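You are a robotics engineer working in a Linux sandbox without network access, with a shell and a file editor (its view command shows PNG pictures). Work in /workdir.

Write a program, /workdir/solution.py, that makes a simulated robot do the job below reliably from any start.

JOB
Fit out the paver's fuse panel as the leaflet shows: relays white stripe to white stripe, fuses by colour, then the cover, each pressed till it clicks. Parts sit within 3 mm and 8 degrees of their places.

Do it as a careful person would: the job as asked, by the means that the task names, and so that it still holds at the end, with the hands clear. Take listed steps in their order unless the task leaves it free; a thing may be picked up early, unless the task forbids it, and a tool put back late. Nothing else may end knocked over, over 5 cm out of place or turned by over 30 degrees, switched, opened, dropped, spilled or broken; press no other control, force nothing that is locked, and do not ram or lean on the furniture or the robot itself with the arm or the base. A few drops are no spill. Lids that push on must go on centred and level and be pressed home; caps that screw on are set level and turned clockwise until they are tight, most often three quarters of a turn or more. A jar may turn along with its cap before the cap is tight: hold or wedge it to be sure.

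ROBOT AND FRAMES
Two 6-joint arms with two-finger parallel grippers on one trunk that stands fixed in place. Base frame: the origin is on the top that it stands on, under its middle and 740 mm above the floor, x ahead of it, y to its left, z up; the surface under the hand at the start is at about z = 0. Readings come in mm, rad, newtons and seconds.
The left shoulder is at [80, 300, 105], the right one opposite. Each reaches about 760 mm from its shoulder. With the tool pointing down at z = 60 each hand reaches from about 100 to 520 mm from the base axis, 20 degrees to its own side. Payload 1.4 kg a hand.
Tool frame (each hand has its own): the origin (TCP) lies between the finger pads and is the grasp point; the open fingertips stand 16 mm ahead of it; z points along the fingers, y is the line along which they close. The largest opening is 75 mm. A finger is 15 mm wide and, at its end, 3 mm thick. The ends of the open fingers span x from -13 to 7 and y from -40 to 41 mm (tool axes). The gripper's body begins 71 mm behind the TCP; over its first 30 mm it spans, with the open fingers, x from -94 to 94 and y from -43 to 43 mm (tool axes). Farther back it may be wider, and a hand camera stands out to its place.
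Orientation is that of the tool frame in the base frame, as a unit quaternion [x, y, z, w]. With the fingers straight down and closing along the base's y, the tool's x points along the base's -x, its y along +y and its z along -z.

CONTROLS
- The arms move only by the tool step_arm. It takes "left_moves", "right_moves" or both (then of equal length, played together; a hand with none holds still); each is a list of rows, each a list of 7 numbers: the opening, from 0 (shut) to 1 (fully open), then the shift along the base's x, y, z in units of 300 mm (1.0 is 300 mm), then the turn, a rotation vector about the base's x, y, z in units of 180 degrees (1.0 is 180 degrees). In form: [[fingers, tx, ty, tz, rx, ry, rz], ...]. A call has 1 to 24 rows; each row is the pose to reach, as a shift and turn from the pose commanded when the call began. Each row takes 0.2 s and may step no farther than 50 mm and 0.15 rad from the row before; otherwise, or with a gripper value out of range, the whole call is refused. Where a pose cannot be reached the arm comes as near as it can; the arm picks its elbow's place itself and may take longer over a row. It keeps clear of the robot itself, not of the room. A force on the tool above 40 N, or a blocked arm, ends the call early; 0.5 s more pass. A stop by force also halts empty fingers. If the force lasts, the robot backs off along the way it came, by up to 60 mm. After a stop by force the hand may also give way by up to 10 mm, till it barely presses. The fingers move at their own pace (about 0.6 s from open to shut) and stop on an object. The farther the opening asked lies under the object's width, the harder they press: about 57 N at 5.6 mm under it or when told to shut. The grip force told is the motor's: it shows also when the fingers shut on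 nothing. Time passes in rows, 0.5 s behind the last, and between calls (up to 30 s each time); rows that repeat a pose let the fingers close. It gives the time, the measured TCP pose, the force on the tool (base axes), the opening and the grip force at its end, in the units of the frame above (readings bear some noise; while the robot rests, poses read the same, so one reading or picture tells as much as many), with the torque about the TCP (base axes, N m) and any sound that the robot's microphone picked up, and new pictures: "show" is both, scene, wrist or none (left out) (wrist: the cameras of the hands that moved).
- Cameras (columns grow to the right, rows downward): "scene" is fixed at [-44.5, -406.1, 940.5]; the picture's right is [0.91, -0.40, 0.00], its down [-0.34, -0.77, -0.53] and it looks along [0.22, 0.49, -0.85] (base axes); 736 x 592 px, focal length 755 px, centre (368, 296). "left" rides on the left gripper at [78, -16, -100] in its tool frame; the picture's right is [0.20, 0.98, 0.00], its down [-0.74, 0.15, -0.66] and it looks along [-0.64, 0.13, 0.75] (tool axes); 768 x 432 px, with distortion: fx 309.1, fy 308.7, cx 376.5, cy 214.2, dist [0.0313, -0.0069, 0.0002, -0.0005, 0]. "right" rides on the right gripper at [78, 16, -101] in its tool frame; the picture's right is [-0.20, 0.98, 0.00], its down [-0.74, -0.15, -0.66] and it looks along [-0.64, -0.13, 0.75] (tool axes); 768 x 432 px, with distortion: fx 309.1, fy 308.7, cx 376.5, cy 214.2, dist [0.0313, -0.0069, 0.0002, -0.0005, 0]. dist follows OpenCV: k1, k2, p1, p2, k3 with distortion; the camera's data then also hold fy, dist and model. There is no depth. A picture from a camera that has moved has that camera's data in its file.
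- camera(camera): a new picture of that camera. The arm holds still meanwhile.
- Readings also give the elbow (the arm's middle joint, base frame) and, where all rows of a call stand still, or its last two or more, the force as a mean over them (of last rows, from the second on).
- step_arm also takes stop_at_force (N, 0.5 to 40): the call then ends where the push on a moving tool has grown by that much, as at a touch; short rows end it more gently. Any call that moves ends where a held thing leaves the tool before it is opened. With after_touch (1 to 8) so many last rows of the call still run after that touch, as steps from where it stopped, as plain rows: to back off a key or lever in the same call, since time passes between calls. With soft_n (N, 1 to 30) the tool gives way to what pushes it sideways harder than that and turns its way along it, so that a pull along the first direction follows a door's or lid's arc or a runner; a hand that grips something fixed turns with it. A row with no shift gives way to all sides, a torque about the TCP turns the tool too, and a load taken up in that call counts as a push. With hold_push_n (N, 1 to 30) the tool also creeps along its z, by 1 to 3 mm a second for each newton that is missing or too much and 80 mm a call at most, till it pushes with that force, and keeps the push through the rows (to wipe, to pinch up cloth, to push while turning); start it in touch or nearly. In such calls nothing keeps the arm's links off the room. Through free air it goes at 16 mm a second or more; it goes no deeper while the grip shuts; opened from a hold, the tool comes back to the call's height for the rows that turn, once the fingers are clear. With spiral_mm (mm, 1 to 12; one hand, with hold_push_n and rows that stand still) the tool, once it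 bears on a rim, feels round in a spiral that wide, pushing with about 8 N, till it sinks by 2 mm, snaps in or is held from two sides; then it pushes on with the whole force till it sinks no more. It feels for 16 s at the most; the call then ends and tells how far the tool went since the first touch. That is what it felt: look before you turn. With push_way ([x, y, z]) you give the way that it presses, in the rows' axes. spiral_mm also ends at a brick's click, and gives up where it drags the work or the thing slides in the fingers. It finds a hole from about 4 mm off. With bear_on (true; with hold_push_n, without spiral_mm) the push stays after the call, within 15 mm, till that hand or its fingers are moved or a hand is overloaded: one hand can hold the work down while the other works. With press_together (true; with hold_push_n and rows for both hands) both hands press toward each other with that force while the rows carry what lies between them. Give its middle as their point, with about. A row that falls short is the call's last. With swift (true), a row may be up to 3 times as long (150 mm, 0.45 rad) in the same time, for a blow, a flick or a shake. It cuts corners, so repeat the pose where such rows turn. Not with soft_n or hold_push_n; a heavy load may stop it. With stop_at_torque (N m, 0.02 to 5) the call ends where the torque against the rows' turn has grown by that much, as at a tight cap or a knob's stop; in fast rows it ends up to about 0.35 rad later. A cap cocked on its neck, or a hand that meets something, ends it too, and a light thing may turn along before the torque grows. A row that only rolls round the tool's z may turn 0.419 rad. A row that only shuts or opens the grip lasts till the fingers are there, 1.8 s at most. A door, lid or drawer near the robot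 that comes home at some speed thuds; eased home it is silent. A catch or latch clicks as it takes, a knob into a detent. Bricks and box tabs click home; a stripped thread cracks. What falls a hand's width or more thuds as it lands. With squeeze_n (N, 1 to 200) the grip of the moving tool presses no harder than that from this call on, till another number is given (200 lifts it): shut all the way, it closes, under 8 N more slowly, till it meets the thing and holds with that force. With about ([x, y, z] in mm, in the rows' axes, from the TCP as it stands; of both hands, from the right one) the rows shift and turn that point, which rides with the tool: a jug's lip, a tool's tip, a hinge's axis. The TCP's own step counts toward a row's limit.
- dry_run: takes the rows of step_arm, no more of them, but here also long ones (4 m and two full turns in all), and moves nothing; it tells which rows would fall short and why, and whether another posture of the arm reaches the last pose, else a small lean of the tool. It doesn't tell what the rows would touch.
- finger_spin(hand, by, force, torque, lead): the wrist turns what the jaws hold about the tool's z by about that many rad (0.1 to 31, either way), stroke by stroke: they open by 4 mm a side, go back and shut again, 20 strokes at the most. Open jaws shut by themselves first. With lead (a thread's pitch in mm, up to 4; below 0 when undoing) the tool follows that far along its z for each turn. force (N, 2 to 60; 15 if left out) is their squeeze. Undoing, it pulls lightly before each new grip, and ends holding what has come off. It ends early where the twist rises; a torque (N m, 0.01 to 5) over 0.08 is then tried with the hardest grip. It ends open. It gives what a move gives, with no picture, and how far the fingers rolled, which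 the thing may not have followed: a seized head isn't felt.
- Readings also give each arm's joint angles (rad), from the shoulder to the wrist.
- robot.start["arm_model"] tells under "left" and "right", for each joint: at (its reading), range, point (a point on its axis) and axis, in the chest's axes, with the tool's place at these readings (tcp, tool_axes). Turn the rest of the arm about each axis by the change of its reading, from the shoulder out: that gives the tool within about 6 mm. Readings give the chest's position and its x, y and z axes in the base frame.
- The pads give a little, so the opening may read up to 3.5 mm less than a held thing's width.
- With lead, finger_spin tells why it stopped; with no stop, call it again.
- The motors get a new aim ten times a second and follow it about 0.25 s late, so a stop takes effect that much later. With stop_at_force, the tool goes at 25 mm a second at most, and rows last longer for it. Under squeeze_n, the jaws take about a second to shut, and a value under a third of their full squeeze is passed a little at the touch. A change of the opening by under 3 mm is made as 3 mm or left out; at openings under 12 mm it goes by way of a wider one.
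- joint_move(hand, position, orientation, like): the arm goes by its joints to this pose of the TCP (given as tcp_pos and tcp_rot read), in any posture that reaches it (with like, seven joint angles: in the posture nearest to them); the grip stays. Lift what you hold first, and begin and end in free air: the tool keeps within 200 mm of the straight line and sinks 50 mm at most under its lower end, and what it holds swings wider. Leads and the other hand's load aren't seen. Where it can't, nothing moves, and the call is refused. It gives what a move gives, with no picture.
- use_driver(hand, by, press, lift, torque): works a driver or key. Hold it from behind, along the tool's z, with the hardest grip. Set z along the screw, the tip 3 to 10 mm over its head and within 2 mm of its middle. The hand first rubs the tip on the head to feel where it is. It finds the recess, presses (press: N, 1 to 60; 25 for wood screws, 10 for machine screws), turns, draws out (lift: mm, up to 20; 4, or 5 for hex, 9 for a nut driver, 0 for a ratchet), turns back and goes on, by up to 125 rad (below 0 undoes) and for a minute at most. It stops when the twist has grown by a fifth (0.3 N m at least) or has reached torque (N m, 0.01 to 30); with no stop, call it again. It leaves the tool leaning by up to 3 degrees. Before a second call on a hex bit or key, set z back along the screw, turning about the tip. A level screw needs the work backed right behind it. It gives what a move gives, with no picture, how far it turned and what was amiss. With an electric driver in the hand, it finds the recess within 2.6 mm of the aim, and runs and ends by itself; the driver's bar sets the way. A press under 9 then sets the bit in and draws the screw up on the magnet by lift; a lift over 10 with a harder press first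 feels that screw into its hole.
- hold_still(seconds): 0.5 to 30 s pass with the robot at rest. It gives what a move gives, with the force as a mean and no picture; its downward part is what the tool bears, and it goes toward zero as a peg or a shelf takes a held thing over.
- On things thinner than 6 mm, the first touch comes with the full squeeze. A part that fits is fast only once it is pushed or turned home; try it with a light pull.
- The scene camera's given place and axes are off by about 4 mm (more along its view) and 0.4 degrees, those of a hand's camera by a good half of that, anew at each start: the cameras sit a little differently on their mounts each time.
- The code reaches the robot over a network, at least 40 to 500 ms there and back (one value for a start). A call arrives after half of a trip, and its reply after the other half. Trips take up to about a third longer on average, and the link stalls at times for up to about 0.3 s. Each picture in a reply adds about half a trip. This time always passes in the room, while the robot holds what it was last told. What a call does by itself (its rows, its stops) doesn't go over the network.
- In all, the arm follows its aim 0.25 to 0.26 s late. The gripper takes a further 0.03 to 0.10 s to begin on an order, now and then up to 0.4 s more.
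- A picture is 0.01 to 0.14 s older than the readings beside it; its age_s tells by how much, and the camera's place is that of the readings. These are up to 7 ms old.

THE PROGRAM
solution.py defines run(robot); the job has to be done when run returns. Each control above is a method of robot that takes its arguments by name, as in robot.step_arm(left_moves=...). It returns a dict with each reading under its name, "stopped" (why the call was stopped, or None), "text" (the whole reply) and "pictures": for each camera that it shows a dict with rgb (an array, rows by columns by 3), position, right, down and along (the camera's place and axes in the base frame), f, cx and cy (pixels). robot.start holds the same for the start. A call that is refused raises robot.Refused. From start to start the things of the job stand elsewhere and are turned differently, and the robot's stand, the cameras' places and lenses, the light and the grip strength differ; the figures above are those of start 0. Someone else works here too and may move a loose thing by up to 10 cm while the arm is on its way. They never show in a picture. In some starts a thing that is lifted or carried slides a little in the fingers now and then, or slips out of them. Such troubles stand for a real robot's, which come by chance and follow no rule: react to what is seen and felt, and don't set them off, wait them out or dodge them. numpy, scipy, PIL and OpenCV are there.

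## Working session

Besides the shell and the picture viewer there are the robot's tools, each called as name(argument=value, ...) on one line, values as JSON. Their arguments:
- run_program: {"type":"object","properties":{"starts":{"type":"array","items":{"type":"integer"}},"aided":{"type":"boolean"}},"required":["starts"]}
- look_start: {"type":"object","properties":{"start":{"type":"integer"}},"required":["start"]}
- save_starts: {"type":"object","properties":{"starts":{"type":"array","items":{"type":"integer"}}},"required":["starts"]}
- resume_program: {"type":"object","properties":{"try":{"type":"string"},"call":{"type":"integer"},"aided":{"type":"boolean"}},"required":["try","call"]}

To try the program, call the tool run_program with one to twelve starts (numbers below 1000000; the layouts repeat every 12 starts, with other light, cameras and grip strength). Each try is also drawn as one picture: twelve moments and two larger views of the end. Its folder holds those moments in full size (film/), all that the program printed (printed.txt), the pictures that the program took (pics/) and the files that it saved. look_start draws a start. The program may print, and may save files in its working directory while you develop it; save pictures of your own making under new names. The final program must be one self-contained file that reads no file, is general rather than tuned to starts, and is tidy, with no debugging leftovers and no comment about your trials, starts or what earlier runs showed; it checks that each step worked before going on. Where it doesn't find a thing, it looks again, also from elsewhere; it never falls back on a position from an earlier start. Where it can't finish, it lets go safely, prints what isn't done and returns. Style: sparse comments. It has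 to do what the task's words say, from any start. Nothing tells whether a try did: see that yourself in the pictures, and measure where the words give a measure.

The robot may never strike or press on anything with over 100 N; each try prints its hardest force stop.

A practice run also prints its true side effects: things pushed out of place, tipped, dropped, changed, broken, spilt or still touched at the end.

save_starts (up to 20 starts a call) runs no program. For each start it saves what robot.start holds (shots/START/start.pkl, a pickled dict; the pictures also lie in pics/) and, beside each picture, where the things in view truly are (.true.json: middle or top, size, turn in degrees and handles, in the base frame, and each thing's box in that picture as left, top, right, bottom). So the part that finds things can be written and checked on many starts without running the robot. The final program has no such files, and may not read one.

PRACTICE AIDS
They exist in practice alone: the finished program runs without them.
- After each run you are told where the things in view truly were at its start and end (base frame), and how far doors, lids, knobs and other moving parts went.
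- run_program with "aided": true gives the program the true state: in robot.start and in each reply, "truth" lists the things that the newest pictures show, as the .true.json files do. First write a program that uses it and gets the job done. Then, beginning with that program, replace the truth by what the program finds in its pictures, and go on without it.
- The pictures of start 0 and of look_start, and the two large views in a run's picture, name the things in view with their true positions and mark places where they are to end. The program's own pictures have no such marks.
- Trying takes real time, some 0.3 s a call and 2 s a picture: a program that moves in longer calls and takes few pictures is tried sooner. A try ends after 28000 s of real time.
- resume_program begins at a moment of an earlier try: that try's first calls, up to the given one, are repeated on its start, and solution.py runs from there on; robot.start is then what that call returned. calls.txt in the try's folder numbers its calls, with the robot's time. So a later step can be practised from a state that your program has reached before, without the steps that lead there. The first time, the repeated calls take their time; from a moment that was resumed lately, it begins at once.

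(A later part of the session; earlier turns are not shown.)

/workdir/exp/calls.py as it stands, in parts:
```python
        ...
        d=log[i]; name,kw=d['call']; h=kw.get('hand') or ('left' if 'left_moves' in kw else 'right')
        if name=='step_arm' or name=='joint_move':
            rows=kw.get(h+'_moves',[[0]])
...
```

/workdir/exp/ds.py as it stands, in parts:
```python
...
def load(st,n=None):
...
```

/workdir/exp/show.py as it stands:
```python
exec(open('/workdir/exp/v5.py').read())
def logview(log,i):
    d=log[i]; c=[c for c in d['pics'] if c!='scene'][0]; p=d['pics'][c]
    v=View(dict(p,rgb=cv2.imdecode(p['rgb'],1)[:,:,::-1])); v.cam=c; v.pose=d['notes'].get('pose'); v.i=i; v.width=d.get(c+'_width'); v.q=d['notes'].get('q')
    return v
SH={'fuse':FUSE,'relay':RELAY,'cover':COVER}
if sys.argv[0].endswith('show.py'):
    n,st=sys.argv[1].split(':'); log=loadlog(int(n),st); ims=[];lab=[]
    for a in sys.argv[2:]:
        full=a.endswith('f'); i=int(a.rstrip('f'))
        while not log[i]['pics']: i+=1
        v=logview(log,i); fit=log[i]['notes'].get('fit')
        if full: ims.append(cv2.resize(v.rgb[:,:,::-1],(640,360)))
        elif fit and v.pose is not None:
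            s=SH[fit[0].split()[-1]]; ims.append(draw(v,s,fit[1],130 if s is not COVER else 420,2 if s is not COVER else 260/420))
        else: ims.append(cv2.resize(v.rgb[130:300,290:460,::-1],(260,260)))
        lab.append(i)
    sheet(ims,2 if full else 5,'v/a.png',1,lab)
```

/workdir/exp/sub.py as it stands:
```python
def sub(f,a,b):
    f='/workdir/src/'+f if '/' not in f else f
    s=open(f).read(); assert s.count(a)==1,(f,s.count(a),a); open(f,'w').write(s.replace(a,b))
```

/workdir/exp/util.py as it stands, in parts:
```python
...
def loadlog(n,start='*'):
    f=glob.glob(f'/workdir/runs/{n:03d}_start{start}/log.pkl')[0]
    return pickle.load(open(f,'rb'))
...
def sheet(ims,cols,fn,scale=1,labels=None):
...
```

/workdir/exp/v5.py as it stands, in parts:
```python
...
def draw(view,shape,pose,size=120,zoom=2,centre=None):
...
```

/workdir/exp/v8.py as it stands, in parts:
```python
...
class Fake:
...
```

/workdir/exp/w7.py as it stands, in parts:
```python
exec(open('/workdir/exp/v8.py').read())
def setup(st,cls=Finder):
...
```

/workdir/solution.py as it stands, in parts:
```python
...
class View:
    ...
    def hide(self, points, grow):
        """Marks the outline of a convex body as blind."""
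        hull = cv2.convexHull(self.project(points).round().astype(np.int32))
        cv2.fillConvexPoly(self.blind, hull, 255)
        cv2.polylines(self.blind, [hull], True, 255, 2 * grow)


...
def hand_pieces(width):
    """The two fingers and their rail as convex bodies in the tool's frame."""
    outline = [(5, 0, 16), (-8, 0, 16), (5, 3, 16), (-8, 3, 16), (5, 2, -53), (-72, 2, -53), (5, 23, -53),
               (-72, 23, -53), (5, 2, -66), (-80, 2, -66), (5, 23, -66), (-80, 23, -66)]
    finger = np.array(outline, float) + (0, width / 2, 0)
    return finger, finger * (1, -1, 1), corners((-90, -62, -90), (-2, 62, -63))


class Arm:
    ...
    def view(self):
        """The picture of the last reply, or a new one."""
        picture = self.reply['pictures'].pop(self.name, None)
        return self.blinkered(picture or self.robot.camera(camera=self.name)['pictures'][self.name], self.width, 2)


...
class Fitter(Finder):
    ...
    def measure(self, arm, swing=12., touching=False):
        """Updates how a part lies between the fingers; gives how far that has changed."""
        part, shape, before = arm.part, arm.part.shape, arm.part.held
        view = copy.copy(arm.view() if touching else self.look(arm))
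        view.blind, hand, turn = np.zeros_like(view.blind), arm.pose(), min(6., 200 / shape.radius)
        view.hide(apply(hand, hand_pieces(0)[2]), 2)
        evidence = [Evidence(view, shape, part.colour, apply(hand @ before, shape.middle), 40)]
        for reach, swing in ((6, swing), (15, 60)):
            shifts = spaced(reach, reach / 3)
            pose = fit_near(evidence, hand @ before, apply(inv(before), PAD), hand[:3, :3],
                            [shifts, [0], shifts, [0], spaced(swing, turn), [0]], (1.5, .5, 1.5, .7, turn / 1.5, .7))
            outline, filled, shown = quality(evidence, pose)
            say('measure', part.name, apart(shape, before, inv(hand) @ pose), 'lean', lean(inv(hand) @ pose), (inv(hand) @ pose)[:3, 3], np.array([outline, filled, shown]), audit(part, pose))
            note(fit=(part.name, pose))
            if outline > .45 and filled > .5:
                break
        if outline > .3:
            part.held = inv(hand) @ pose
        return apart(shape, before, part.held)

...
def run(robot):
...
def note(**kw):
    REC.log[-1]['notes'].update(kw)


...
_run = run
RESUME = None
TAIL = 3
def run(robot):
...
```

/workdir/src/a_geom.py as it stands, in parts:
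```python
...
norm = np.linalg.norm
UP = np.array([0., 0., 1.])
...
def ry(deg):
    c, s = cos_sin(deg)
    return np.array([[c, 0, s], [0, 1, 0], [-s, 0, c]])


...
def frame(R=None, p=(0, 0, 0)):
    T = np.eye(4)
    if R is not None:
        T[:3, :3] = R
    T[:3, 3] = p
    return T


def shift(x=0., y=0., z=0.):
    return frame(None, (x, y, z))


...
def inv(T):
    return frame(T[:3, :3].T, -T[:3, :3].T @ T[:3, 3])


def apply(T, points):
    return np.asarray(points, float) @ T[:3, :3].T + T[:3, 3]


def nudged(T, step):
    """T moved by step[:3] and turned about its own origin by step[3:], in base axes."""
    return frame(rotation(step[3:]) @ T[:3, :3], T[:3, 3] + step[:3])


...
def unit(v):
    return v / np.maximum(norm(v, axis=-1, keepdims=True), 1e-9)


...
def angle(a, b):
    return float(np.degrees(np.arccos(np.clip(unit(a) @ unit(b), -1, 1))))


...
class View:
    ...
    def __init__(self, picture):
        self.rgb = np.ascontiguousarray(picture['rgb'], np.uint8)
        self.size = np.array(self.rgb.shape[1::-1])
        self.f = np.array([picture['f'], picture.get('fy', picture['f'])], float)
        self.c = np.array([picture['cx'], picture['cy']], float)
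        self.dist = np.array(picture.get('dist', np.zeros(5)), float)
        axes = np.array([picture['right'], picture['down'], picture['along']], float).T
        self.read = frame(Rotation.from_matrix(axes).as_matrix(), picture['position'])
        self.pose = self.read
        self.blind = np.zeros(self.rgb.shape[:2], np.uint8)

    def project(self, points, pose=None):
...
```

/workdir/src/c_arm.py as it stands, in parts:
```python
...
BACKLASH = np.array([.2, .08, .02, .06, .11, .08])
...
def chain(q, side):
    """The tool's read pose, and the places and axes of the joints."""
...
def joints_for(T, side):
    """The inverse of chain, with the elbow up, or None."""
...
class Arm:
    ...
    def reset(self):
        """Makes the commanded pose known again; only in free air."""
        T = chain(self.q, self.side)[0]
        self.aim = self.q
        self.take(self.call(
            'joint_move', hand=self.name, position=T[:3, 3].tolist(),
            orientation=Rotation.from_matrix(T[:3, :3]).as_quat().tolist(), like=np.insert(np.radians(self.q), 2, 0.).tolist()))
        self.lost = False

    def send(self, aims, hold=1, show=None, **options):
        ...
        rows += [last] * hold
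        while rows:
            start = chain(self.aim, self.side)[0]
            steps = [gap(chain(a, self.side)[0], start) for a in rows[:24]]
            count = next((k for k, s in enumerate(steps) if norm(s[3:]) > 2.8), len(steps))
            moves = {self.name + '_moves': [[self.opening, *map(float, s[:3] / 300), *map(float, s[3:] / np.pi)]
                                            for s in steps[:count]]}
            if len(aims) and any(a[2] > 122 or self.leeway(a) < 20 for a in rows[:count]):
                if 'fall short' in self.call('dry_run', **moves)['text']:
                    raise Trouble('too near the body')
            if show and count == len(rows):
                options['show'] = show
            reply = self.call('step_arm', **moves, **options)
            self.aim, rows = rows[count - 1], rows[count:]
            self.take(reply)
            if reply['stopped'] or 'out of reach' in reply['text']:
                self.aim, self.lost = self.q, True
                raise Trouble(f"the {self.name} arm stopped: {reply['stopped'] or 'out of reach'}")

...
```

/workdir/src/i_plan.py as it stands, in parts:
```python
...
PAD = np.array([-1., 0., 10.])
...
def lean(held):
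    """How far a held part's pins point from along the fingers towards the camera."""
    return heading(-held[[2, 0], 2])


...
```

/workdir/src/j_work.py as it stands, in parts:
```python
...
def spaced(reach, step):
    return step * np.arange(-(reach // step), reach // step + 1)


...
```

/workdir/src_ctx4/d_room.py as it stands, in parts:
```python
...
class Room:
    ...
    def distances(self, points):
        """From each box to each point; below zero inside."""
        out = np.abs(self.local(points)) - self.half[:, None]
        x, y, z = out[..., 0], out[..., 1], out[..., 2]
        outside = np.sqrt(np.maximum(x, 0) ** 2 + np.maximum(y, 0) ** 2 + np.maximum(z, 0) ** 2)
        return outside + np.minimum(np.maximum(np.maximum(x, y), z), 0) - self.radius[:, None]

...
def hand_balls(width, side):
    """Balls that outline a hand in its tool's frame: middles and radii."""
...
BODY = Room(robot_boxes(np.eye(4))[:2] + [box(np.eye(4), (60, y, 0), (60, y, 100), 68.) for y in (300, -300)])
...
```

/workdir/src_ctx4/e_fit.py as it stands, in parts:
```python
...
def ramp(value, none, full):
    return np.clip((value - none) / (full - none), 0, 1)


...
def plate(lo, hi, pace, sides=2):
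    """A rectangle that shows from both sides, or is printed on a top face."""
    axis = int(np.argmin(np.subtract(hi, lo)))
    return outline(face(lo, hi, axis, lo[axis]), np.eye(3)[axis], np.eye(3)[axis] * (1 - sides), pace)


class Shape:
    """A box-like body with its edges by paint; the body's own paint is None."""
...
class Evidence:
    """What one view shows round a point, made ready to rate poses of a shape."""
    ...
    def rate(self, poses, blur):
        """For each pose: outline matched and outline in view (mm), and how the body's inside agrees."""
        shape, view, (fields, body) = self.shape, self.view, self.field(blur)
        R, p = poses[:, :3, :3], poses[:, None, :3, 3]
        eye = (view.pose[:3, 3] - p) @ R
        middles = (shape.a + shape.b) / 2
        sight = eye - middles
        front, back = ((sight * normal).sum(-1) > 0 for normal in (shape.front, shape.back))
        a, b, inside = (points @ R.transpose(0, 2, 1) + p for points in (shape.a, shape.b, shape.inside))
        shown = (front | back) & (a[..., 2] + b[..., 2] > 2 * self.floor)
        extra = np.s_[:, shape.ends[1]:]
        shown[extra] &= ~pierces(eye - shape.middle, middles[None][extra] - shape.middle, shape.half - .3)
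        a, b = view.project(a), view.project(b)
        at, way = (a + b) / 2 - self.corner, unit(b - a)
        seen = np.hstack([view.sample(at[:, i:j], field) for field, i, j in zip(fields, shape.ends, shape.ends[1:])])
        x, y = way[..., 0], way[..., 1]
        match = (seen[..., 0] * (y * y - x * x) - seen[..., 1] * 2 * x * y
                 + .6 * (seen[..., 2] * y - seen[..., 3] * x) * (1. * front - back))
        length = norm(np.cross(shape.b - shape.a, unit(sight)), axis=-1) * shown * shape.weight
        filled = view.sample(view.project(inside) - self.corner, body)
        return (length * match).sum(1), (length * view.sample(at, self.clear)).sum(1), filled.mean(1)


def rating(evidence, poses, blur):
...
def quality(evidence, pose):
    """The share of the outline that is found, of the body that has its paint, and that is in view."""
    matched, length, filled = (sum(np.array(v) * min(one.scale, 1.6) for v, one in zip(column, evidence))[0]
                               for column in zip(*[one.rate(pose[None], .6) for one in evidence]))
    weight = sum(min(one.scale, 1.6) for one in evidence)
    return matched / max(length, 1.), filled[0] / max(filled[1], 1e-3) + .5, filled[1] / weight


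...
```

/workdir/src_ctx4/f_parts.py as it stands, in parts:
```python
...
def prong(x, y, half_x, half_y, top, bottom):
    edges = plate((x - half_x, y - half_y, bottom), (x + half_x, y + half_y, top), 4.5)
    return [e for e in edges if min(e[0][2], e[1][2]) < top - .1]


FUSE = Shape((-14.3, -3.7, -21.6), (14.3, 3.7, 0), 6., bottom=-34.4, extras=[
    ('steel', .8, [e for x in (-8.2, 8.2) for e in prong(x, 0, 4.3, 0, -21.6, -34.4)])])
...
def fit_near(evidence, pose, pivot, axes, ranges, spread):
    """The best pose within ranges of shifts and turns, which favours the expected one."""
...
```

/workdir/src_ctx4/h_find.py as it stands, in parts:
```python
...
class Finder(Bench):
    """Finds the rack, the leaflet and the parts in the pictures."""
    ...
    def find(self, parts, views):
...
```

```bash
cd /workdir && cat > exp/x2.py <<'EOF'
exec(open('/workdir/exp/v8.py').read())
import re
log=loadlog(18,0); b=Finder(Fake(log)); L,R=b.arms
def aims(log):
    """reconstruct commanded poses"""
    cmd={}; out=[]
    for i,d in enumerate(log):
        name,kw=d['call']
        if name=='joint_move': cmd[kw['hand']]=frame(Rotation.from_quat(kw['orientation']).as_matrix(),kw['position'])
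        for h in ('left','right'):
            if h+'_moves' in kw:
                rows=[nudged(cmd[h],np.r_[np.array(r[1:4])*300,np.array(r[4:])*np.pi]) for r in kw[h+'_moves']]
                if name=='step_arm': cmd[h]=rows[-1]
                out.append((i,name,h,rows,kw[h+'_moves'][-1][0],d.get('text','')))
    return out
def parts(q,side):
    T, places, _ = chain(q, side)
    balls = hand_balls(75, side); balls = balls[balls[:, 2] < 0]
    points, upper = apply(T, balls[:, :3]), places[2] - places[1]
    share = np.clip((points - places[1]) @ upper / (upper @ upper), 0, 1)
    D=np.vstack([norm(points - places[1] - share[:, None] * upper, axis=1) - 34, BODY.distances(points)])-balls[:,3]
    k=np.unravel_index(D.argmin(),D.shape); return D.min().round(1),k[0],balls[k[1]].round()
if sys.argv[0].endswith('x2.py'):
  ok=[]
  for i,name,h,rows,op,text in aims(log):
    s=1 if h=='left' else -1
    qs=[joints_for(T,s) for T in rows]
    if 'fall short' in text or 'out of reach' in text:
        print(i,h,op,text[text.find('row'):][:90]); 
        for q,T in zip(qs,rows): print('   ',q.round(),T[:3,3].round(),parts(q,s))
    elif name=='step_arm': ok.append((min(parts(q,s)[0] for q in qs[-3:]),i))
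  print(sorted(ok)[:20])
  for n in (16,17):
    out=pickle.load(open(f'runs/0{n}_start0/dry.pkl','rb')); rows=[]
    for qs,op,text in out:
        bad=[] if 'fall short' not in text else [int(x) for x in re.findall(r'\d+',text[text.find('row'):text.find('(')])]
        if 'fall short' in text and 'meet' not in text: continue
        if bad and bad[0]<len(qs): continue
        rows.append((*parts(qs[-1],1)[:2],bool(bad)))
    rows=np.array(rows)
    for k in range(5):
        r=rows[rows[:,1]==k]
        print(n,k,[(lo,int(r[(r[:,0]>=lo)&(r[:,0]<lo+5),2].sum()),int(((r[:,0]>=lo)&(r[:,0]<lo+5)).sum())) for lo in range(-10,35,5)])
EOF
python3 exp/x2.py 2>&1 | cut -c1-220
```

```text
244 left 0.5973333333333333 row 23 (row 23: the arm would meet the other arm; short by 3.0 mm and 0.017 rad)
right_tcp
    [ 15.   9.  81.  79.  91. -41.] [376. 249. 184.] (np.float64(139.9), np.int64(0), array([  78.,  -16., -100.,   22.]))
    [ 18.  10.  80.  79.  91. -43.] [378. 231. 181.] (np.float64(143.8), np.int64(0), array([  78.,  -16., -100.,   22.]))
    [ 22.  11.  80.  79.  91. -45.] [379. 211. 178.] (np.float64(147.8), np.int64(0), array([  78.,  -16., -100.,   22.]))
    [ 25.  13.  79.  79.  91. -46.] [378. 192. 175.] (np.float64(151.8), np.int64(0), array([  78.,  -16., -100.,   22.]))
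    [ 28.  14.  78.  79.  91. -48.] [377. 172. 172.] (np.float64(155.8), np.int64(0), array([  78.,  -16., -100.,   22.]))
    [ 31.  15.  78.  79.  91. -49.] [374. 153. 169.] (np.float64(159.8), np.int64(0), array([  78.,  -16., -100.,   22.]))
    [ 35.  16.  77.  78.  91. -51.] [369. 133. 165.] (np.float64(163.7), np.int64(0), array([  78.,  -16., -100.,   22.]))
    [ 38.  17.  76.  78.  91. -53.] [364. 113. 161.] (np.float64(167.7), np.int64(0), array([  78.,  -16., -100.,   22.]))
    [ 41.  18.  76.  78.  91. -54.] [357.  93. 158.] (np.float64(171.7), np.int64(0), array([  78.,  -16., -100.,   22.]))
    [ 45.  20.  75.  78.  92. -56.] [349.  74. 154.] (np.float64(175.6), np.int64(0), array([  78.,  -16., -100.,   22.]))
    [ 48.  21.  74.  78.  92. -58.] [339.  54. 150.] (np.float64(179.5), np.int64(0), array([  78.,  -16., -100.,   22.]))
    [ 51.  22.  74.  78.  92. -59.] [328.  35. 146.] (np.float64(183.4), np.int64(0), array([  78.,  -16., -100.,   22.]))
    [ 54.  23.  73.  77.  92. -61.] [316.  17. 142.] (np.float64(187.2), np.int64(0), array([  78.,  -16., -100.,   22.]))
    [ 58.  24.  72.  77.  92. -63.] [303.  -1. 138.] (np.float64(182.9), np.int64(2), array([-78., -46., -84.,  18.]))
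    [ 61.  25.  72.  77.  92. -64.] [288. -19. 134.] (np.float64(167.2), np.int64(2), array([-78., -46., -84.,  18.]))
    [ 64.  26.  71.  77.  92. -66.] [272. -35. 129.] (np.float64(151.7), np.int64(2), array([-78., -46., -84.,  18.]))
    [ 68.  28.  70.  77.  92. -68.] [255. -51. 125.] (np.float64(136.2), np.int64(2), array([-78., -46., -84.,  18.]))
    [ 71.  29.  70.  77.  92. -69.] [236. -66. 120.] (np.float64(121.0), np.int64(2), array([-78., -46., -84.,  18.]))
    [ 74.  30.  69.  76.  92. -71.] [217. -79. 115.] (np.float64(106.3), np.int64(2), array([-78., -46., -84.,  18.]))
    [ 77.  31.  68.  76.  92. -73.] [196. -92. 110.] (np.float64(92.2), np.int64(2), array([-78., -46., -84.,  18.]))
    [ 81.  32.  68.  76.  92. -74.] [ 175. -104.  106.] (np.float64(79.0), np.int64(4), array([-81.,  60., -62.,   0.]))
    [ 84.  33.  67.  76.  92. -76.] [ 152. -114.  101.] (np.float64(60.7), np.int64(4), array([-81.,  60., -62.,   0.]))
    [ 87.  35.  67.  76.  92. -78.] [ 129. -123.   95.] (np.float64(48.9), np.int64(4), array([-66.,  58., -46.,   0.]))
    [ 87.  35.  67.  76.  92. -78.] [ 129. -123.   95.] (np.float64(48.9), np.int64(4), array([-66.,  58., -46.,   0.]))
245 left 0.5973333333333333 row 1 (row 1: the arm would meet the other arm; short by 7.0 mm and 0.017 rad)
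right_tcp_p
    [ 87.  35.  63.  79.  92. -78.] [ 129. -122.  104.] (np.float64(51.9), np.int64(4), array([-66.,  58., -46.,   0.]))
    [ 87.  36.  61.  81.  92. -78.] [ 129. -122.  113.] (np.float64(56.3), np.int64(4), array([-66.,  58., -46.,   0.]))
    [ 87.  36.  58.  83.  92. -79.] [ 133. -122.  122.] (np.float64(59.8), np.int64(2), array([-78., -46., -84.,  18.]))
    [ 87.  36.  55.  86.  92. -79.] [ 133. -121.  131.] (np.float64(59.5), np.int64(2), array([-78., -46., -84.,  18.]))
    [ 87.  37.  53.  86.  92. -79.] [ 134. -129.  140.] (np.float64(64.4), np.int64(2), array([-78., -46., -84.,  18.]))
    [ 87.  37.  53.  86.  92. -79.] [ 134. -129.  140.] (np.float64(64.4), np.int64(2), array([-78., -46., -84.,  18.]))
1144 left 0.608 row 1, 2, 3 (row 1: the arm would meet the robot's body; short by 3.0 mm and 0.0 rad; no c
    [ 68. -26. 148.  57.  90. -85.] [154. 185.  22.] (np.float64(13.5), np.int64(3), array([-44., -46., -84.,  18.]))
    [ 68. -25. 149.  56.  90. -85.] [154. 186.  16.] (np.float64(12.8), np.int64(3), array([-44., -46., -84.,  18.]))
    [ 68. -25. 149.  56.  90. -85.] [154. 186.  16.] (np.float64(12.8), np.int64(3), array([-44., -46., -84.,  18.]))
1442 right 0.448 row 2, 3 (row 2: the arm would meet the robot's body; short by 9.0 mm and 0.035 rad; no cl
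    [ 87.   4. 135.  67. 105. -26.] [ 127. -192.   33.] (np.float64(20.8), np.int64(4), array([ 6., 47., -6.,  0.]))
    [ 87.   5. 135.  65. 102. -26.] [ 120. -193.   25.] (np.float64(19.1), np.int64(4), array([ 6., 47., -6.,  0.]))
    [ 87.   5. 135.  65. 102. -26.] [ 120. -193.   25.] (np.float64(19.1), np.int64(4), array([ 6., 47., -6.,  0.]))
1457 right 0.448 row 2 (row 2: the arm would meet the robot's body; short by 3.0 mm and 0.035 rad; no clear
    [ 90.  10. 134.  62. 104. -24.] [ 116. -177.   12.] (np.float64(24.3), np.int64(4), array([  78.,   16., -100.,   22.]))
    [ 90.  10. 134.  62. 104. -24.] [ 116. -177.   12.] (np.float64(24.3), np.int64(4), array([  78.,   16., -100.,   22.]))
1466 right 0.448 row 2, 3 (row 2: the arm would meet the robot's body; short by 6.0 mm and 0.0 rad; no clea
    [ 82. -10. 139.  62.  96. -33.] [ 118. -185.   31.] (np.float64(12.0), np.int64(4), array([  78.,   16., -100.,   22.]))
    [ 82.  -9. 140.  60.  96. -33.] [ 118. -185.   25.] (np.float64(9.0), np.int64(4), array([  78.,   16., -100.,   22.]))
    [ 82.  -9. 140.  60.  96. -33.] [ 118. -185.   25.] (np.float64(9.0), np.int64(4), array([  78.,   16., -100.,   22.]))
1475 right 0.448 row 1, 2 (row 1: the arm would meet the robot's body; short by 11.0 mm and 0.07 rad; no cl
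    [ 77. -23. 143.  63.  90. -44.] [ 115. -197.   38.] (np.float64(2.4), np.int64(4), array([  6.,  60., -62.,   0.]))
    [ 77. -23. 143.  63.  90. -44.] [ 115. -197.   38.] (np.float64(2.4), np.int64(4), array([  6.,  60., -62.,   0.]))
[(np.float64(0.4), 938), (np.float64(4.1), 942), (np.float64(4.2), 423), (np.float64(5.5), 950), (np.float64(5.5), 951), (np.float64(6.5), 940), (np.float64(6.5), 1156), (np.float64(7.0), 946), (np.float64(7.1), 944), (n
16 0 [(-10, 0, 0), (-5, 1, 2), (0, 0, 4), (5, 0, 2), (10, 0, 3), (15, 0, 1), (20, 0, 4), (25, 0, 0), (30, 0, 2)]
16 1 [(-10, 0, 0), (-5, 1, 1), (0, 0, 3), (5, 0, 5), (10, 0, 1), (15, 0, 3), (20, 1, 5), (25, 0, 3), (30, 0, 4)]
16 2 [(-10, 1, 2), (-5, 0, 4), (0, 0, 2), (5, 1, 5), (10, 0, 9), (15, 0, 4), (20, 0, 7), (25, 0, 2), (30, 0, 8)]
16 3 [(-10, 3, 6), (-5, 0, 7), (0, 1, 13), (5, 0, 12), (10, 0, 11), (15, 0, 15), (20, 0, 10), (25, 0, 5), (30, 0, 8)]
16 4 [(-10, 0, 0), (-5, 0, 0), (0, 0, 0), (5, 0, 0), (10, 0, 0), (15, 0, 0), (20, 0, 0), (25, 0, 1), (30, 0, 0)]
17 0 [(-10, 0, 0), (-5, 0, 0), (0, 0, 0), (5, 0, 0), (10, 0, 0), (15, 0, 0), (20, 0, 0), (25, 0, 0), (30, 0, 0)]
17 1 [(-10, 56, 58), (-5, 47, 61), (0, 4, 54), (5, 1, 46), (10, 0, 27), (15, 0, 22), (20, 0, 10), (25, 0, 7), (30, 0, 6)]
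17 2 [(-10, 6, 18), (-5, 2, 20), (0, 0, 18), (5, 3, 19), (10, 2, 19), (15, 0, 15), (20, 0, 14), (25, 0, 7), (30, 0, 6)]
17 3 [(-10, 0, 0), (-5, 0, 0), (0, 0, 0), (5, 0, 0), (10, 0, 0), (15, 0, 0), (20, 0, 0), (25, 0, 0), (30, 0, 0)]
17 4 [(-10, 0, 0), (-5, 0, 0), (0, 0, 0), (5, 0, 0), (10, 0, 0), (15, 0, 0), (20, 0, 0), (25, 0, 0), (30, 0, 0)]
```

```bash
cd /workdir && cat > exp/x3.py <<'EOF'
import sys,pickle,numpy as np,cv2,os
os.chdir('/tmp')
src=open('/workdir/runs/018_start0/solution.py').read().replace("RESUME = None","RESUME = ('/workdir/runs/018_start0/log.pkl', 1729)")
src=src.replace("        view.hide(apply(hand, hand_pieces(0)[2]), 2)\n","        view.hide(apply(hand, hand_pieces(0)[2]), 2)\n        note(hand=hand, before=before, pose=view.pose, swing=swing)\n")
exec(src)
class R:
    class Refused(Exception): pass
    start=None
run(R())
EOF
export OMP_NUM_THREADS=1 OPENBLAS_NUM_THREADS=1; time python3 exp/x3.py | tail -5; ls -la /tmp/log.pkl; head -3 /tmp/say.txt
```

```text
red fuse: too near the body
red fuse: too near the body
Not fitted: orange fuse, yellow fuse, green fuse, blue fuse, green fuse, red fuse

calls 1730 pics 272 cpu 155
-rw-r--r-- 1 agent agent 139168836 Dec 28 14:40 /tmp/log.pkl
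grey relay: the left arm stopped: out of reach
orange fuse: something is in the way
orange fuse: there is no way to bring it to its place
real	2m36.304s
user	2m32.006s
sys	0m3.937s
```

```bash
cd /workdir && cp /tmp/log.pkl runs/018_start0/log.pkl && cat > exp/x4.py <<'EOF'
exec(open('/workdir/exp/show.py').read())
log=loadlog(18,0); W=shift(330,150,0)
def truth_of(d,name,c):
    ts=[t for t in d['truth'] if t['name'].endswith(name)]
    return min(ts,key=lambda t:norm(t['centre']-apply(W,c)))
say=lambda *a:None
for i in (316,325,326,430,439,953,961,962,1124,1171,1363,1384,360,403):
    while 'hand' not in log[i]['notes']: i+=1
    d=log[i]; N=d['notes']; v=logview(log,i); hand=N['hand']; name=N['fit'][0]; colour=name.split()[0]
    v.hide(apply(hand, hand_pieces(0)[2]), 2)
    before=N['before']; t=truth_of(d,name,hand[:3,3])
    ev=[Evidence(v,FUSE,colour,apply(hand,PAD),45)]
    out=[]; t0=time.time()
    for th in range(-180,180,15):
        H=shift(*PAD)@frame(ry(th-lean(before)))@shift(*-PAD)@before
        P=fit_near(ev,hand@H,apply(inv(H),PAD),hand[:3,:3],[spaced(9,3),[0],spaced(9,3),[0],[-5,0,5],[0]],(1.5,.5,1.5,.7,4,.7))
        out.append((round(rating(ev,P[None],.4)[0]),round(lean(inv(hand)@P)),round(float(quality(ev,P)[0]),2),round(norm(apply(W@P,(0,0,-17.2))-t['centre']),1)))
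    out.sort(reverse=True); seen=[]
    for o in out:
        if all(abs(o[1]-s[1])>8 for s in seen): seen.append(o)
    print(i,name,'true tilt',t['tilt'],'hand tilt %.0f'%angle(hand[:3,2],-UP),[tuple(map(float,s)) for s in seen[:4]])
EOF
export OMP_NUM_THREADS=1 OPENBLAS_NUM_THREADS=1; time python3 exp/x4.py
```

```text
316 orange fuse true tilt 88 hand tilt 16 [(269.0, 104.0, 0.79, 0.7), (194.0, 53.0, 0.49, 16.7), (189.0, -55.0, 0.69, 20.7), (186.0, 125.0, 0.63, 6.1)]
325 orange fuse true tilt 100 hand tilt 1 [(252.0, 99.0, 0.67, 1.9), (225.0, -61.0, 0.74, 17.6), (217.0, 82.0, 0.62, 3.0), (217.0, -70.0, 0.65, 18.4)]
326 orange fuse true tilt 104 hand tilt 3 [(281.0, 102.0, 0.78, 2.0), (254.0, -128.0, 0.67, 12.4), (247.0, 53.0, 0.64, 8.5), (236.0, -4.0, 0.77, 24.5)]
430 yellow fuse true tilt 89 hand tilt 16 [(234.0, 104.0, 0.73, 1.7), (217.0, 113.0, 0.68, 1.9), (211.0, 93.0, 0.66, 1.2), (180.0, 63.0, 0.49, 16.5)]
439 yellow fuse true tilt 104 hand tilt 1 [(275.0, 104.0, 0.75, 1.1), (235.0, -3.0, 0.76, 24.4), (233.0, 54.0, 0.56, 13.0), (224.0, 6.0, 0.67, 22.1)]
953 green fuse true tilt 88 hand tilt 1 [(352.0, 86.0, 0.95, 2.5), (316.0, 53.0, 0.83, 5.8), (245.0, 24.0, 0.69, 11.0), (229.0, 10.0, 0.65, 14.3)]
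961 green fuse true tilt 86 hand tilt 1 [(328.0, 86.0, 0.86, 0.8), (307.0, 64.0, 0.81, 0.3), (295.0, 97.0, 0.8, 3.6), (289.0, 53.0, 0.74, 10.4)]
962 green fuse true tilt 46 hand tilt 40 [(286.0, 86.0, 0.75, 2.7), (279.0, 54.0, 0.72, 8.9), (255.0, 63.0, 0.65, 7.2), (238.0, 34.0, 0.6, 4.6)]
1124 green fuse true tilt 89 hand tilt 30 [(311.0, -118.0, 0.87, 1.3), (279.0, -131.0, 0.79, 3.0), (255.0, -144.0, 0.71, 2.8), (246.0, -96.0, 0.7, 3.2)]
1171 green fuse true tilt 103 hand tilt 1 [(274.0, 108.0, 0.77, 1.0), (230.0, 54.0, 0.56, 13.5), (225.0, 90.0, 0.61, 2.5), (225.0, 22.0, 0.59, 18.1)]
1365 green fuse true tilt 87 hand tilt 0 [(348.0, 88.0, 0.91, 0.3), (304.0, 102.0, 0.82, 2.1), (294.0, 54.0, 0.77, 10.0), (247.0, -172.0, 0.67, 14.5)]
1384 green fuse true tilt 26 hand tilt 3 [(330.0, 26.0, 0.97, 1.1), (319.0, 63.0, 0.84, 3.3), (280.0, 8.0, 0.87, 3.2), (229.0, 179.0, 0.66, 24.9)]
360 orange fuse true tilt 127 hand tilt 4 [(146.0, -27.0, 0.66, 19.0), (138.0, -40.0, 0.63, 23.5), (135.0, 175.0, 0.51, 18.2), (133.0, 150.0, 0.52, 7.6)]
407 orange fuse true tilt 87 hand tilt 37 [(160.0, 148.0, 0.73, 11.0), (129.0, -54.0, 0.62, 15.8), (104.0, 55.0, 0.47, 21.5), (100.0, -6.0, 0.41, 3.4)]
real	0m35.930s
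user	0m35.646s
sys	0m0.191s
```

```bash
cd /workdir && cat > exp/x5.py <<'EOF'
exec(open('/workdir/exp/show.py').read())
log=loadlog(18,0); W=shift(330,150,0)
say=lambda *a:None
ims=[]
for i,th in ((953,86),(325,99),(1124,-118),(1384,26),(962,86),(1163,104)):
    d=log[i]; N=d['notes']; v=logview(log,i); hand=N['hand']; name=N['fit'][0]; colour=name.split()[0]
    before=N['before']
    ev=[Evidence(v,FUSE,colour,apply(hand,PAD),45)]
    H=shift(*PAD)@frame(ry(th-lean(before)))@shift(*-PAD)@before
    P=fit_near(ev,hand@H,apply(inv(H),PAD),hand[:3,:3],[spaced(9,3),[0],spaced(9,3),[0],[-5,0,5],[0]],(1.5,.5,1.5,.7,4,.7))
    im=draw(v,FUSE,P,90,4.8,v.project(apply(P,(0,0,-16)))); ims.append(im)
sheet(ims,3,'v/a.png')
EOF
python3 exp/x5.py
```

```text
(no output)
```

View /workdir/v/a.png

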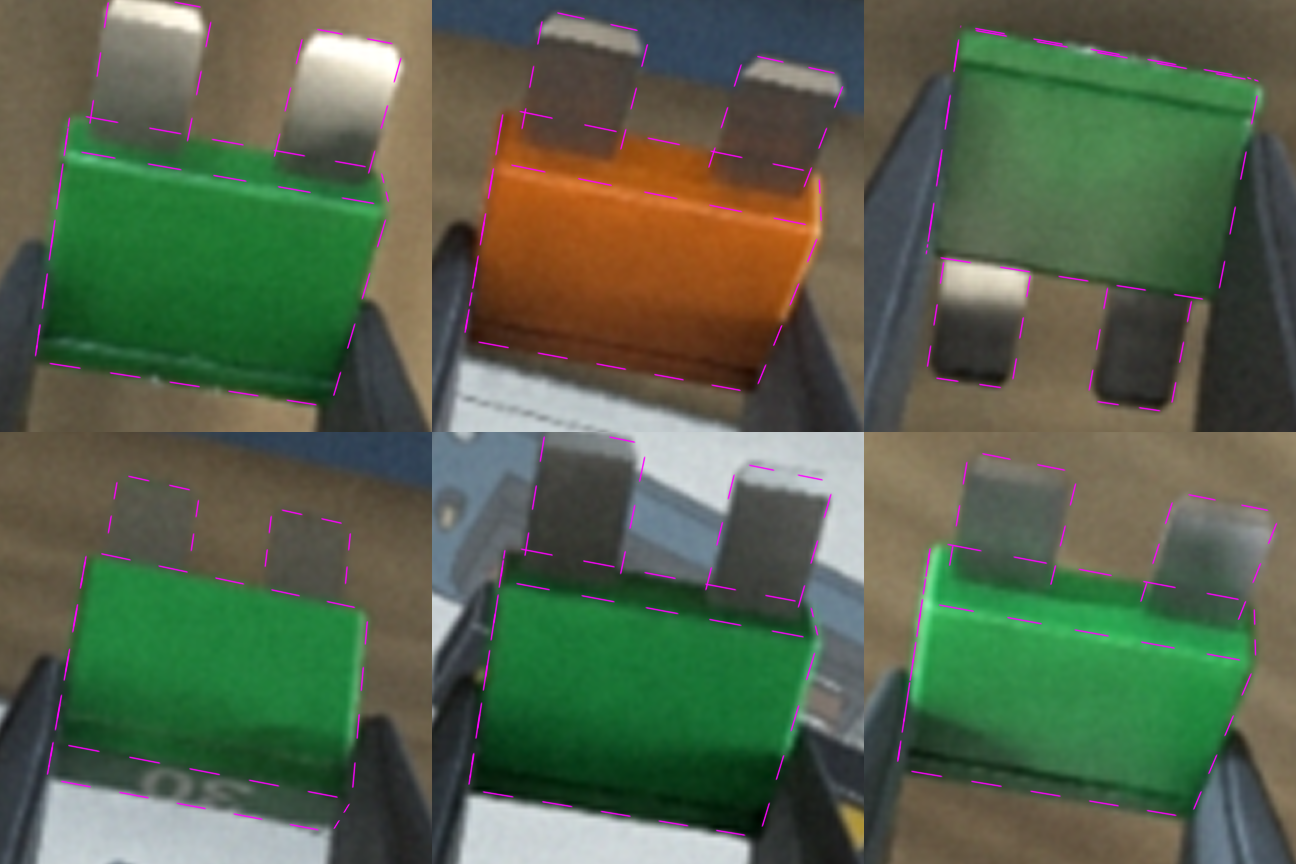

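```bash
cd /workdir && cat > exp/x6.py <<'EOF'
exec(open('/workdir/exp/show.py').read())
log=loadlog(18,0); W=shift(330,150,0)
say=lambda *a:None
def mk(w,base,hx=14.3,hy=3.7):
    return Shape((-hx, -hy, -21.6), (hx, hy, 0), 6., bottom=-34.4, extras=[('steel', w, [e for x in (-8.2, 8.2) for e in (plate((x-4.3,0,-34.4),(x+4.3,0,-21.6),4.5) if base else prong(x, 0, 4.3, 0, -21.6, -34.4))])])
cases=((316,104),(325,100),(326,102),(430,104),(439,104),(953,87),(961,86),(962,86),(1171,104),(1365,87),(1384,26))
for w,base,bl in ((.8,0,.4),(.8,1,.4),(1.4,1,.4),(1.4,1,.2),(2,1,.2)):
  S=mk(w,base); res=[]
  for i,true in cases:
    d=log[i]; N=d['notes']; v=logview(log,i); hand=N['hand']; colour=N['fit'][0].split()[0]; before=N['before']
    ev=[Evidence(v,S,colour,apply(hand,PAD),45)]; out=[]
    for th in range(-15,121,15):
        H=shift(*PAD)@frame(ry(th-lean(before)))@shift(*-PAD)@before
        P=fit_near(ev,hand@H,apply(inv(H),PAD),hand[:3,:3],[spaced(6,3),[0],spaced(6,3),[0],[-5,0,5],[0]],(1.5,.5,1.5,.7,4,.7))
        out.append((rating(ev,P[None],bl)[0],lean(inv(hand)@P)))
    g=max(o for o in out if abs(o[1]-true)<10); b=max(o for o in out if abs(o[1]-true)>16)
    res.append('%.2f(%d)%+d'%(g[0]/b[0],b[1],g[1]-true))
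  print(w,base,bl,' '.join(res))
EOF
export OMP_NUM_THREADS=1 OPENBLAS_NUM_THREADS=1; time python3 exp/x6.py
```

```text
0.8 0 0.4 1.38(52)+0 1.16(81)+0 1.14(53)+0 1.32(53)+0 1.17(-2)+0 1.11(52)-1 1.07(63)+0 1.02(53)+0 1.19(54)+3 1.18(54)+1 1.04(63)+0
0.8 1 0.4 1.28(-126)+0 1.20(77)+0 1.06(-126)+0 1.28(62)+0 1.23(-2)+0 1.16(52)-1 1.07(62)+0 1.10(53)+0 1.14(-125)-1 1.19(64)+1 0.96(63)+0
1.4 1 0.4 1.42(-126)+0 1.25(77)+0 1.08(-126)+0 1.33(73)+0 1.26(82)+0 1.25(52)+0 1.10(62)+0 1.15(62)+1 1.21(-125)+3 1.42(54)+0 0.95(62)+0
1.4 1 0.2 1.39(-126)+0 1.30(77)+0 1.07(-126)+0 1.34(73)+0 1.27(82)+0 1.27(52)+0 1.15(62)+0 1.15(62)+1 1.21(-125)+3 1.50(54)+1 0.97(62)+0
2 1 0.2 1.53(-126)+0 1.25(82)+0 1.10(-126)+0 1.34(73)+0 1.27(86)+0 1.35(52)+0 1.16(63)+0 1.19(62)+1 1.22(87)+3 1.25(63)+0 0.96(62)+0
real	1m0.028s
user	0m59.573s
sys	0m0.281s
```

```bash
cd /workdir && python3 - <<'EOF'
exec(open('exp/sub.py').read())
sub('e_fit.py','''        sight = eye - middles
        front, back = ((sight * normal).sum(-1) > 0 for normal in (shape.front, shape.back))
''','''        sight = unit(eye - middles)
        facing = np.array([(sight * normal).sum(-1) for normal in (shape.front, shape.back)])
        front, back = facing > 0
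        distinct = np.where(front & back, ramp(facing.min(0) * shape.half.min(), .3, 1.2), 1)
''')
sub('e_fit.py',"unit(sight)), axis=-1) * shown * shape.weight","sight), axis=-1) * shown * distinct * shape.weight")
EOF
export OMP_NUM_THREADS=1 OPENBLAS_NUM_THREADS=1; time python3 exp/x6.py
```

```text
0.8 0 0.4 1.48(-10)+0 1.16(79)+0 1.18(-4)+0 1.58(32)+0 1.19(-2)+0 1.28(46)+0 1.12(69)+0 1.19(103)+1 1.27(22)+3 1.29(62)+0 1.19(6)+0
0.8 1 0.4 1.60(-10)+0 1.22(78)-1 1.26(-4)+0 1.60(62)+0 1.25(-2)+0 1.34(46)+0 1.22(59)+0 1.21(102)+1 1.33(22)-1 1.28(62)+0 1.12(58)+0
1.4 1 0.4 1.80(-11)+0 1.25(78)+0 1.37(-5)+0 1.45(75)+0 1.30(81)+0 1.35(57)+0 1.21(59)+0 1.26(57)+1 1.44(22)+3 1.33(60)+1 1.08(58)+0
1.4 1 0.2 1.88(-11)+0 1.31(78)+0 1.34(-5)+0 1.47(75)+0 1.31(81)+0 1.42(57)+0 1.27(59)+0 1.31(57)+1 1.40(22)+3 1.40(60)+1 1.10(58)+0
2 1 0.2 2.05(-11)+0 1.28(82)+0 1.26(79)+0 1.48(73)+0 1.30(87)+0 1.51(57)+0 1.26(62)+0 1.32(57)+1 1.36(84)+3 1.37(61)+0 1.07(58)+0
real	1m3.090s
user	1m2.352s
sys	0m0.283s
```

```bash
cd /workdir && cat > exp/x7.py <<'EOF'
exec(open('/workdir/exp/x2.py').read())
A=[a for a in aims(log) if a[1]=='step_arm']
last={}; rows=[]
for i,name,h,rs,op,text in A:
    s=1 if h=='left' else -1; d=log[i]
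    aim=joints_for(rs[-1],s); T=frame(Rotation.from_quat(d[h+'_tcp_rot']).as_matrix(),d[h+'_tcp_pos']); q=joints_for(T,s)
    if h in last and aim is not None and q is not None and len(rs)==2 and h=='left' and abs(d['left_force'][2])<6 and np.abs(aim-last[h][0]).max()<4.5 and np.abs(q-last[h][1]).max()<2.5:
        rows.append((i,aim-last[h][0],q-last[h][1],aim-q,last[h][0]-last[h][1]))
    last[h]=(aim,q)
print(len(rows))
for j in range(6):
    for sg in (1,-1):
        r=np.array([(o[j]*sg,dq[j]*sg,da[j]*sg,ob[j]*sg) for i,da,dq,o,ob in rows if da[j]*sg>.05])
        mv=r[r[:,1]>BACKLASH[j]*2*(r[:,3]<0)+.15]; st=r[r[:,1]<=BACKLASH[j]*2*(r[:,3]<0)+.08]
        print(j,sg,'moved',len(mv),np.percentile(mv[:,0],[5,25,50,75,95]) if len(mv) else '', 'stuck',len(st),np.percentile(st[:,0],[5,25,50,75,95]) if len(st) else '')
for r in rows:
    if 269<=r[0]<=275 or 331<=r[0]<=337: print(r[0],'da',r[1][1:5],'dq',r[2][1:5],'off',r[3][1:5])
EOF
python3 exp/x7.py; grep "down 1[1-5]\.[59]0" runs/018_start0/say.txt | awk '{print $1}' | wc -l
```

```text
436
0 1 moved 13 [0.3  0.4  0.46 0.51 0.56] stuck 14 [0.39 0.42 0.45 0.56 0.59]
0 -1 moved 15 [0.19 0.2  0.31 0.38 0.63] stuck 15 [0.3  0.34 0.43 0.48 0.52]
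1 1 moved 38 [0.81 1.07 1.2  1.32 1.56] stuck 9 [1.34 1.38 1.47 1.54 1.65]
1 -1 moved 49 [0.78 1.33 1.61 1.71 1.95] stuck 21 [1.24 1.55 1.65 1.85 2.07]
2 1 moved 55 [0.46 0.67 0.92 1.1  1.31] stuck 12 [-0.98  0.94  1.02  1.14  1.39]
2 -1 moved 50 [0.69 0.97 1.25 1.42 1.72] stuck 16 [0.79 1.4  1.45 1.52 1.74]
3 1 moved 88 [0.72 0.88 0.97 1.11 1.44] stuck 45 [-0.72  1.01  1.12  1.24  1.42]
3 -1 moved 116 [0.89 1.04 1.16 1.33 1.62] stuck 24 [1.04 1.14 1.29 2.08 6.64]
4 1 moved 78 [0.67 0.78 0.87 0.94 1.09] stuck 57 [0.84 0.89 1.   1.11 1.79]
4 -1 moved 57 [0.58 0.73 0.8  0.88 1.08] stuck 48 [0.79 0.88 0.94 1.01 1.18]
5 1 moved 56 [0.47 0.58 0.71 0.81 0.94] stuck 56 [0.66 0.74 0.83 0.92 1.07]
5 -1 moved 53 [0.55 0.69 0.78 0.92 1.02] stuck 55 [0.27 0.81 0.87 0.96 1.04]
269 da [-2.54  0.64 -0.51 -1.57] dq [-0.11  0.25 -0.26 -1.18] off [-1.42  1.28 -1.41 -1.2 ]
270 da [-0.39  0.38 -0.32 -0.39] dq [-0.17  0.57 -0.42 -0.51] off [-1.64  1.09 -1.3  -1.08]
271 da [ 0.   -0.   -0.19 -0.09] dq [-0.21  0.24 -0.29 -0.25] off [-1.43  0.85 -1.21 -0.92]
272 da [ 0.   -2.47  2.82  2.33] dq [-0.02 -0.18  0.43  0.61] off [-1.41 -1.44  1.18  0.8 ]
273 da [-0.   -0.28 -0.    0.  ] dq [ 0.   -0.6   0.34  0.01] off [-1.41 -1.12  0.85  0.8 ]
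274 da [ 0.    2.43 -2.4   0.  ] dq [-0.05  0.14 -0.29 -0.1 ] off [-1.36  1.17 -1.27  0.9 ]
275 da [0.   0.   2.61 0.  ] dq [-0.14  0.5   0.31  0.19] off [-1.22  0.68  1.03  0.71]
331 da [-0.02 -1.96  2.22 -2.04] dq [-0.01  0.02  0.33 -0.43] off [ 1.03 -1.46  1.1  -0.86]
332 da [ 0.    0.   -2.56  2.16] dq [ 0.08 -0.36 -0.4   0.18] off [ 0.96 -1.1  -1.06  1.11]
333 da [-0.    0.    2.68  0.13] dq [ 0.12 -0.16  0.46  0.38] off [ 0.84 -0.94  1.16  0.87]
334 da [ 0.   -0.    0.3  -2.28] dq [-0.05 -0.02  0.33 -0.67] off [ 0.88 -0.92  1.13 -0.73]
335 da [0.   0.   0.   1.95] dq [-0.   -0.01  0.11  0.24] off [ 0.89 -0.91  1.02  0.98]
336 da [ 0.    0.   -2.49  0.09] dq [ 0.01 -0.03 -0.33  0.09] off [ 0.87 -0.88 -1.14  0.98]
337 da [0.   0.   2.38 0.  ] dq [-0.11  0.19  0.15  0.01] off [ 0.99 -1.07  1.09  0.96]
44
```

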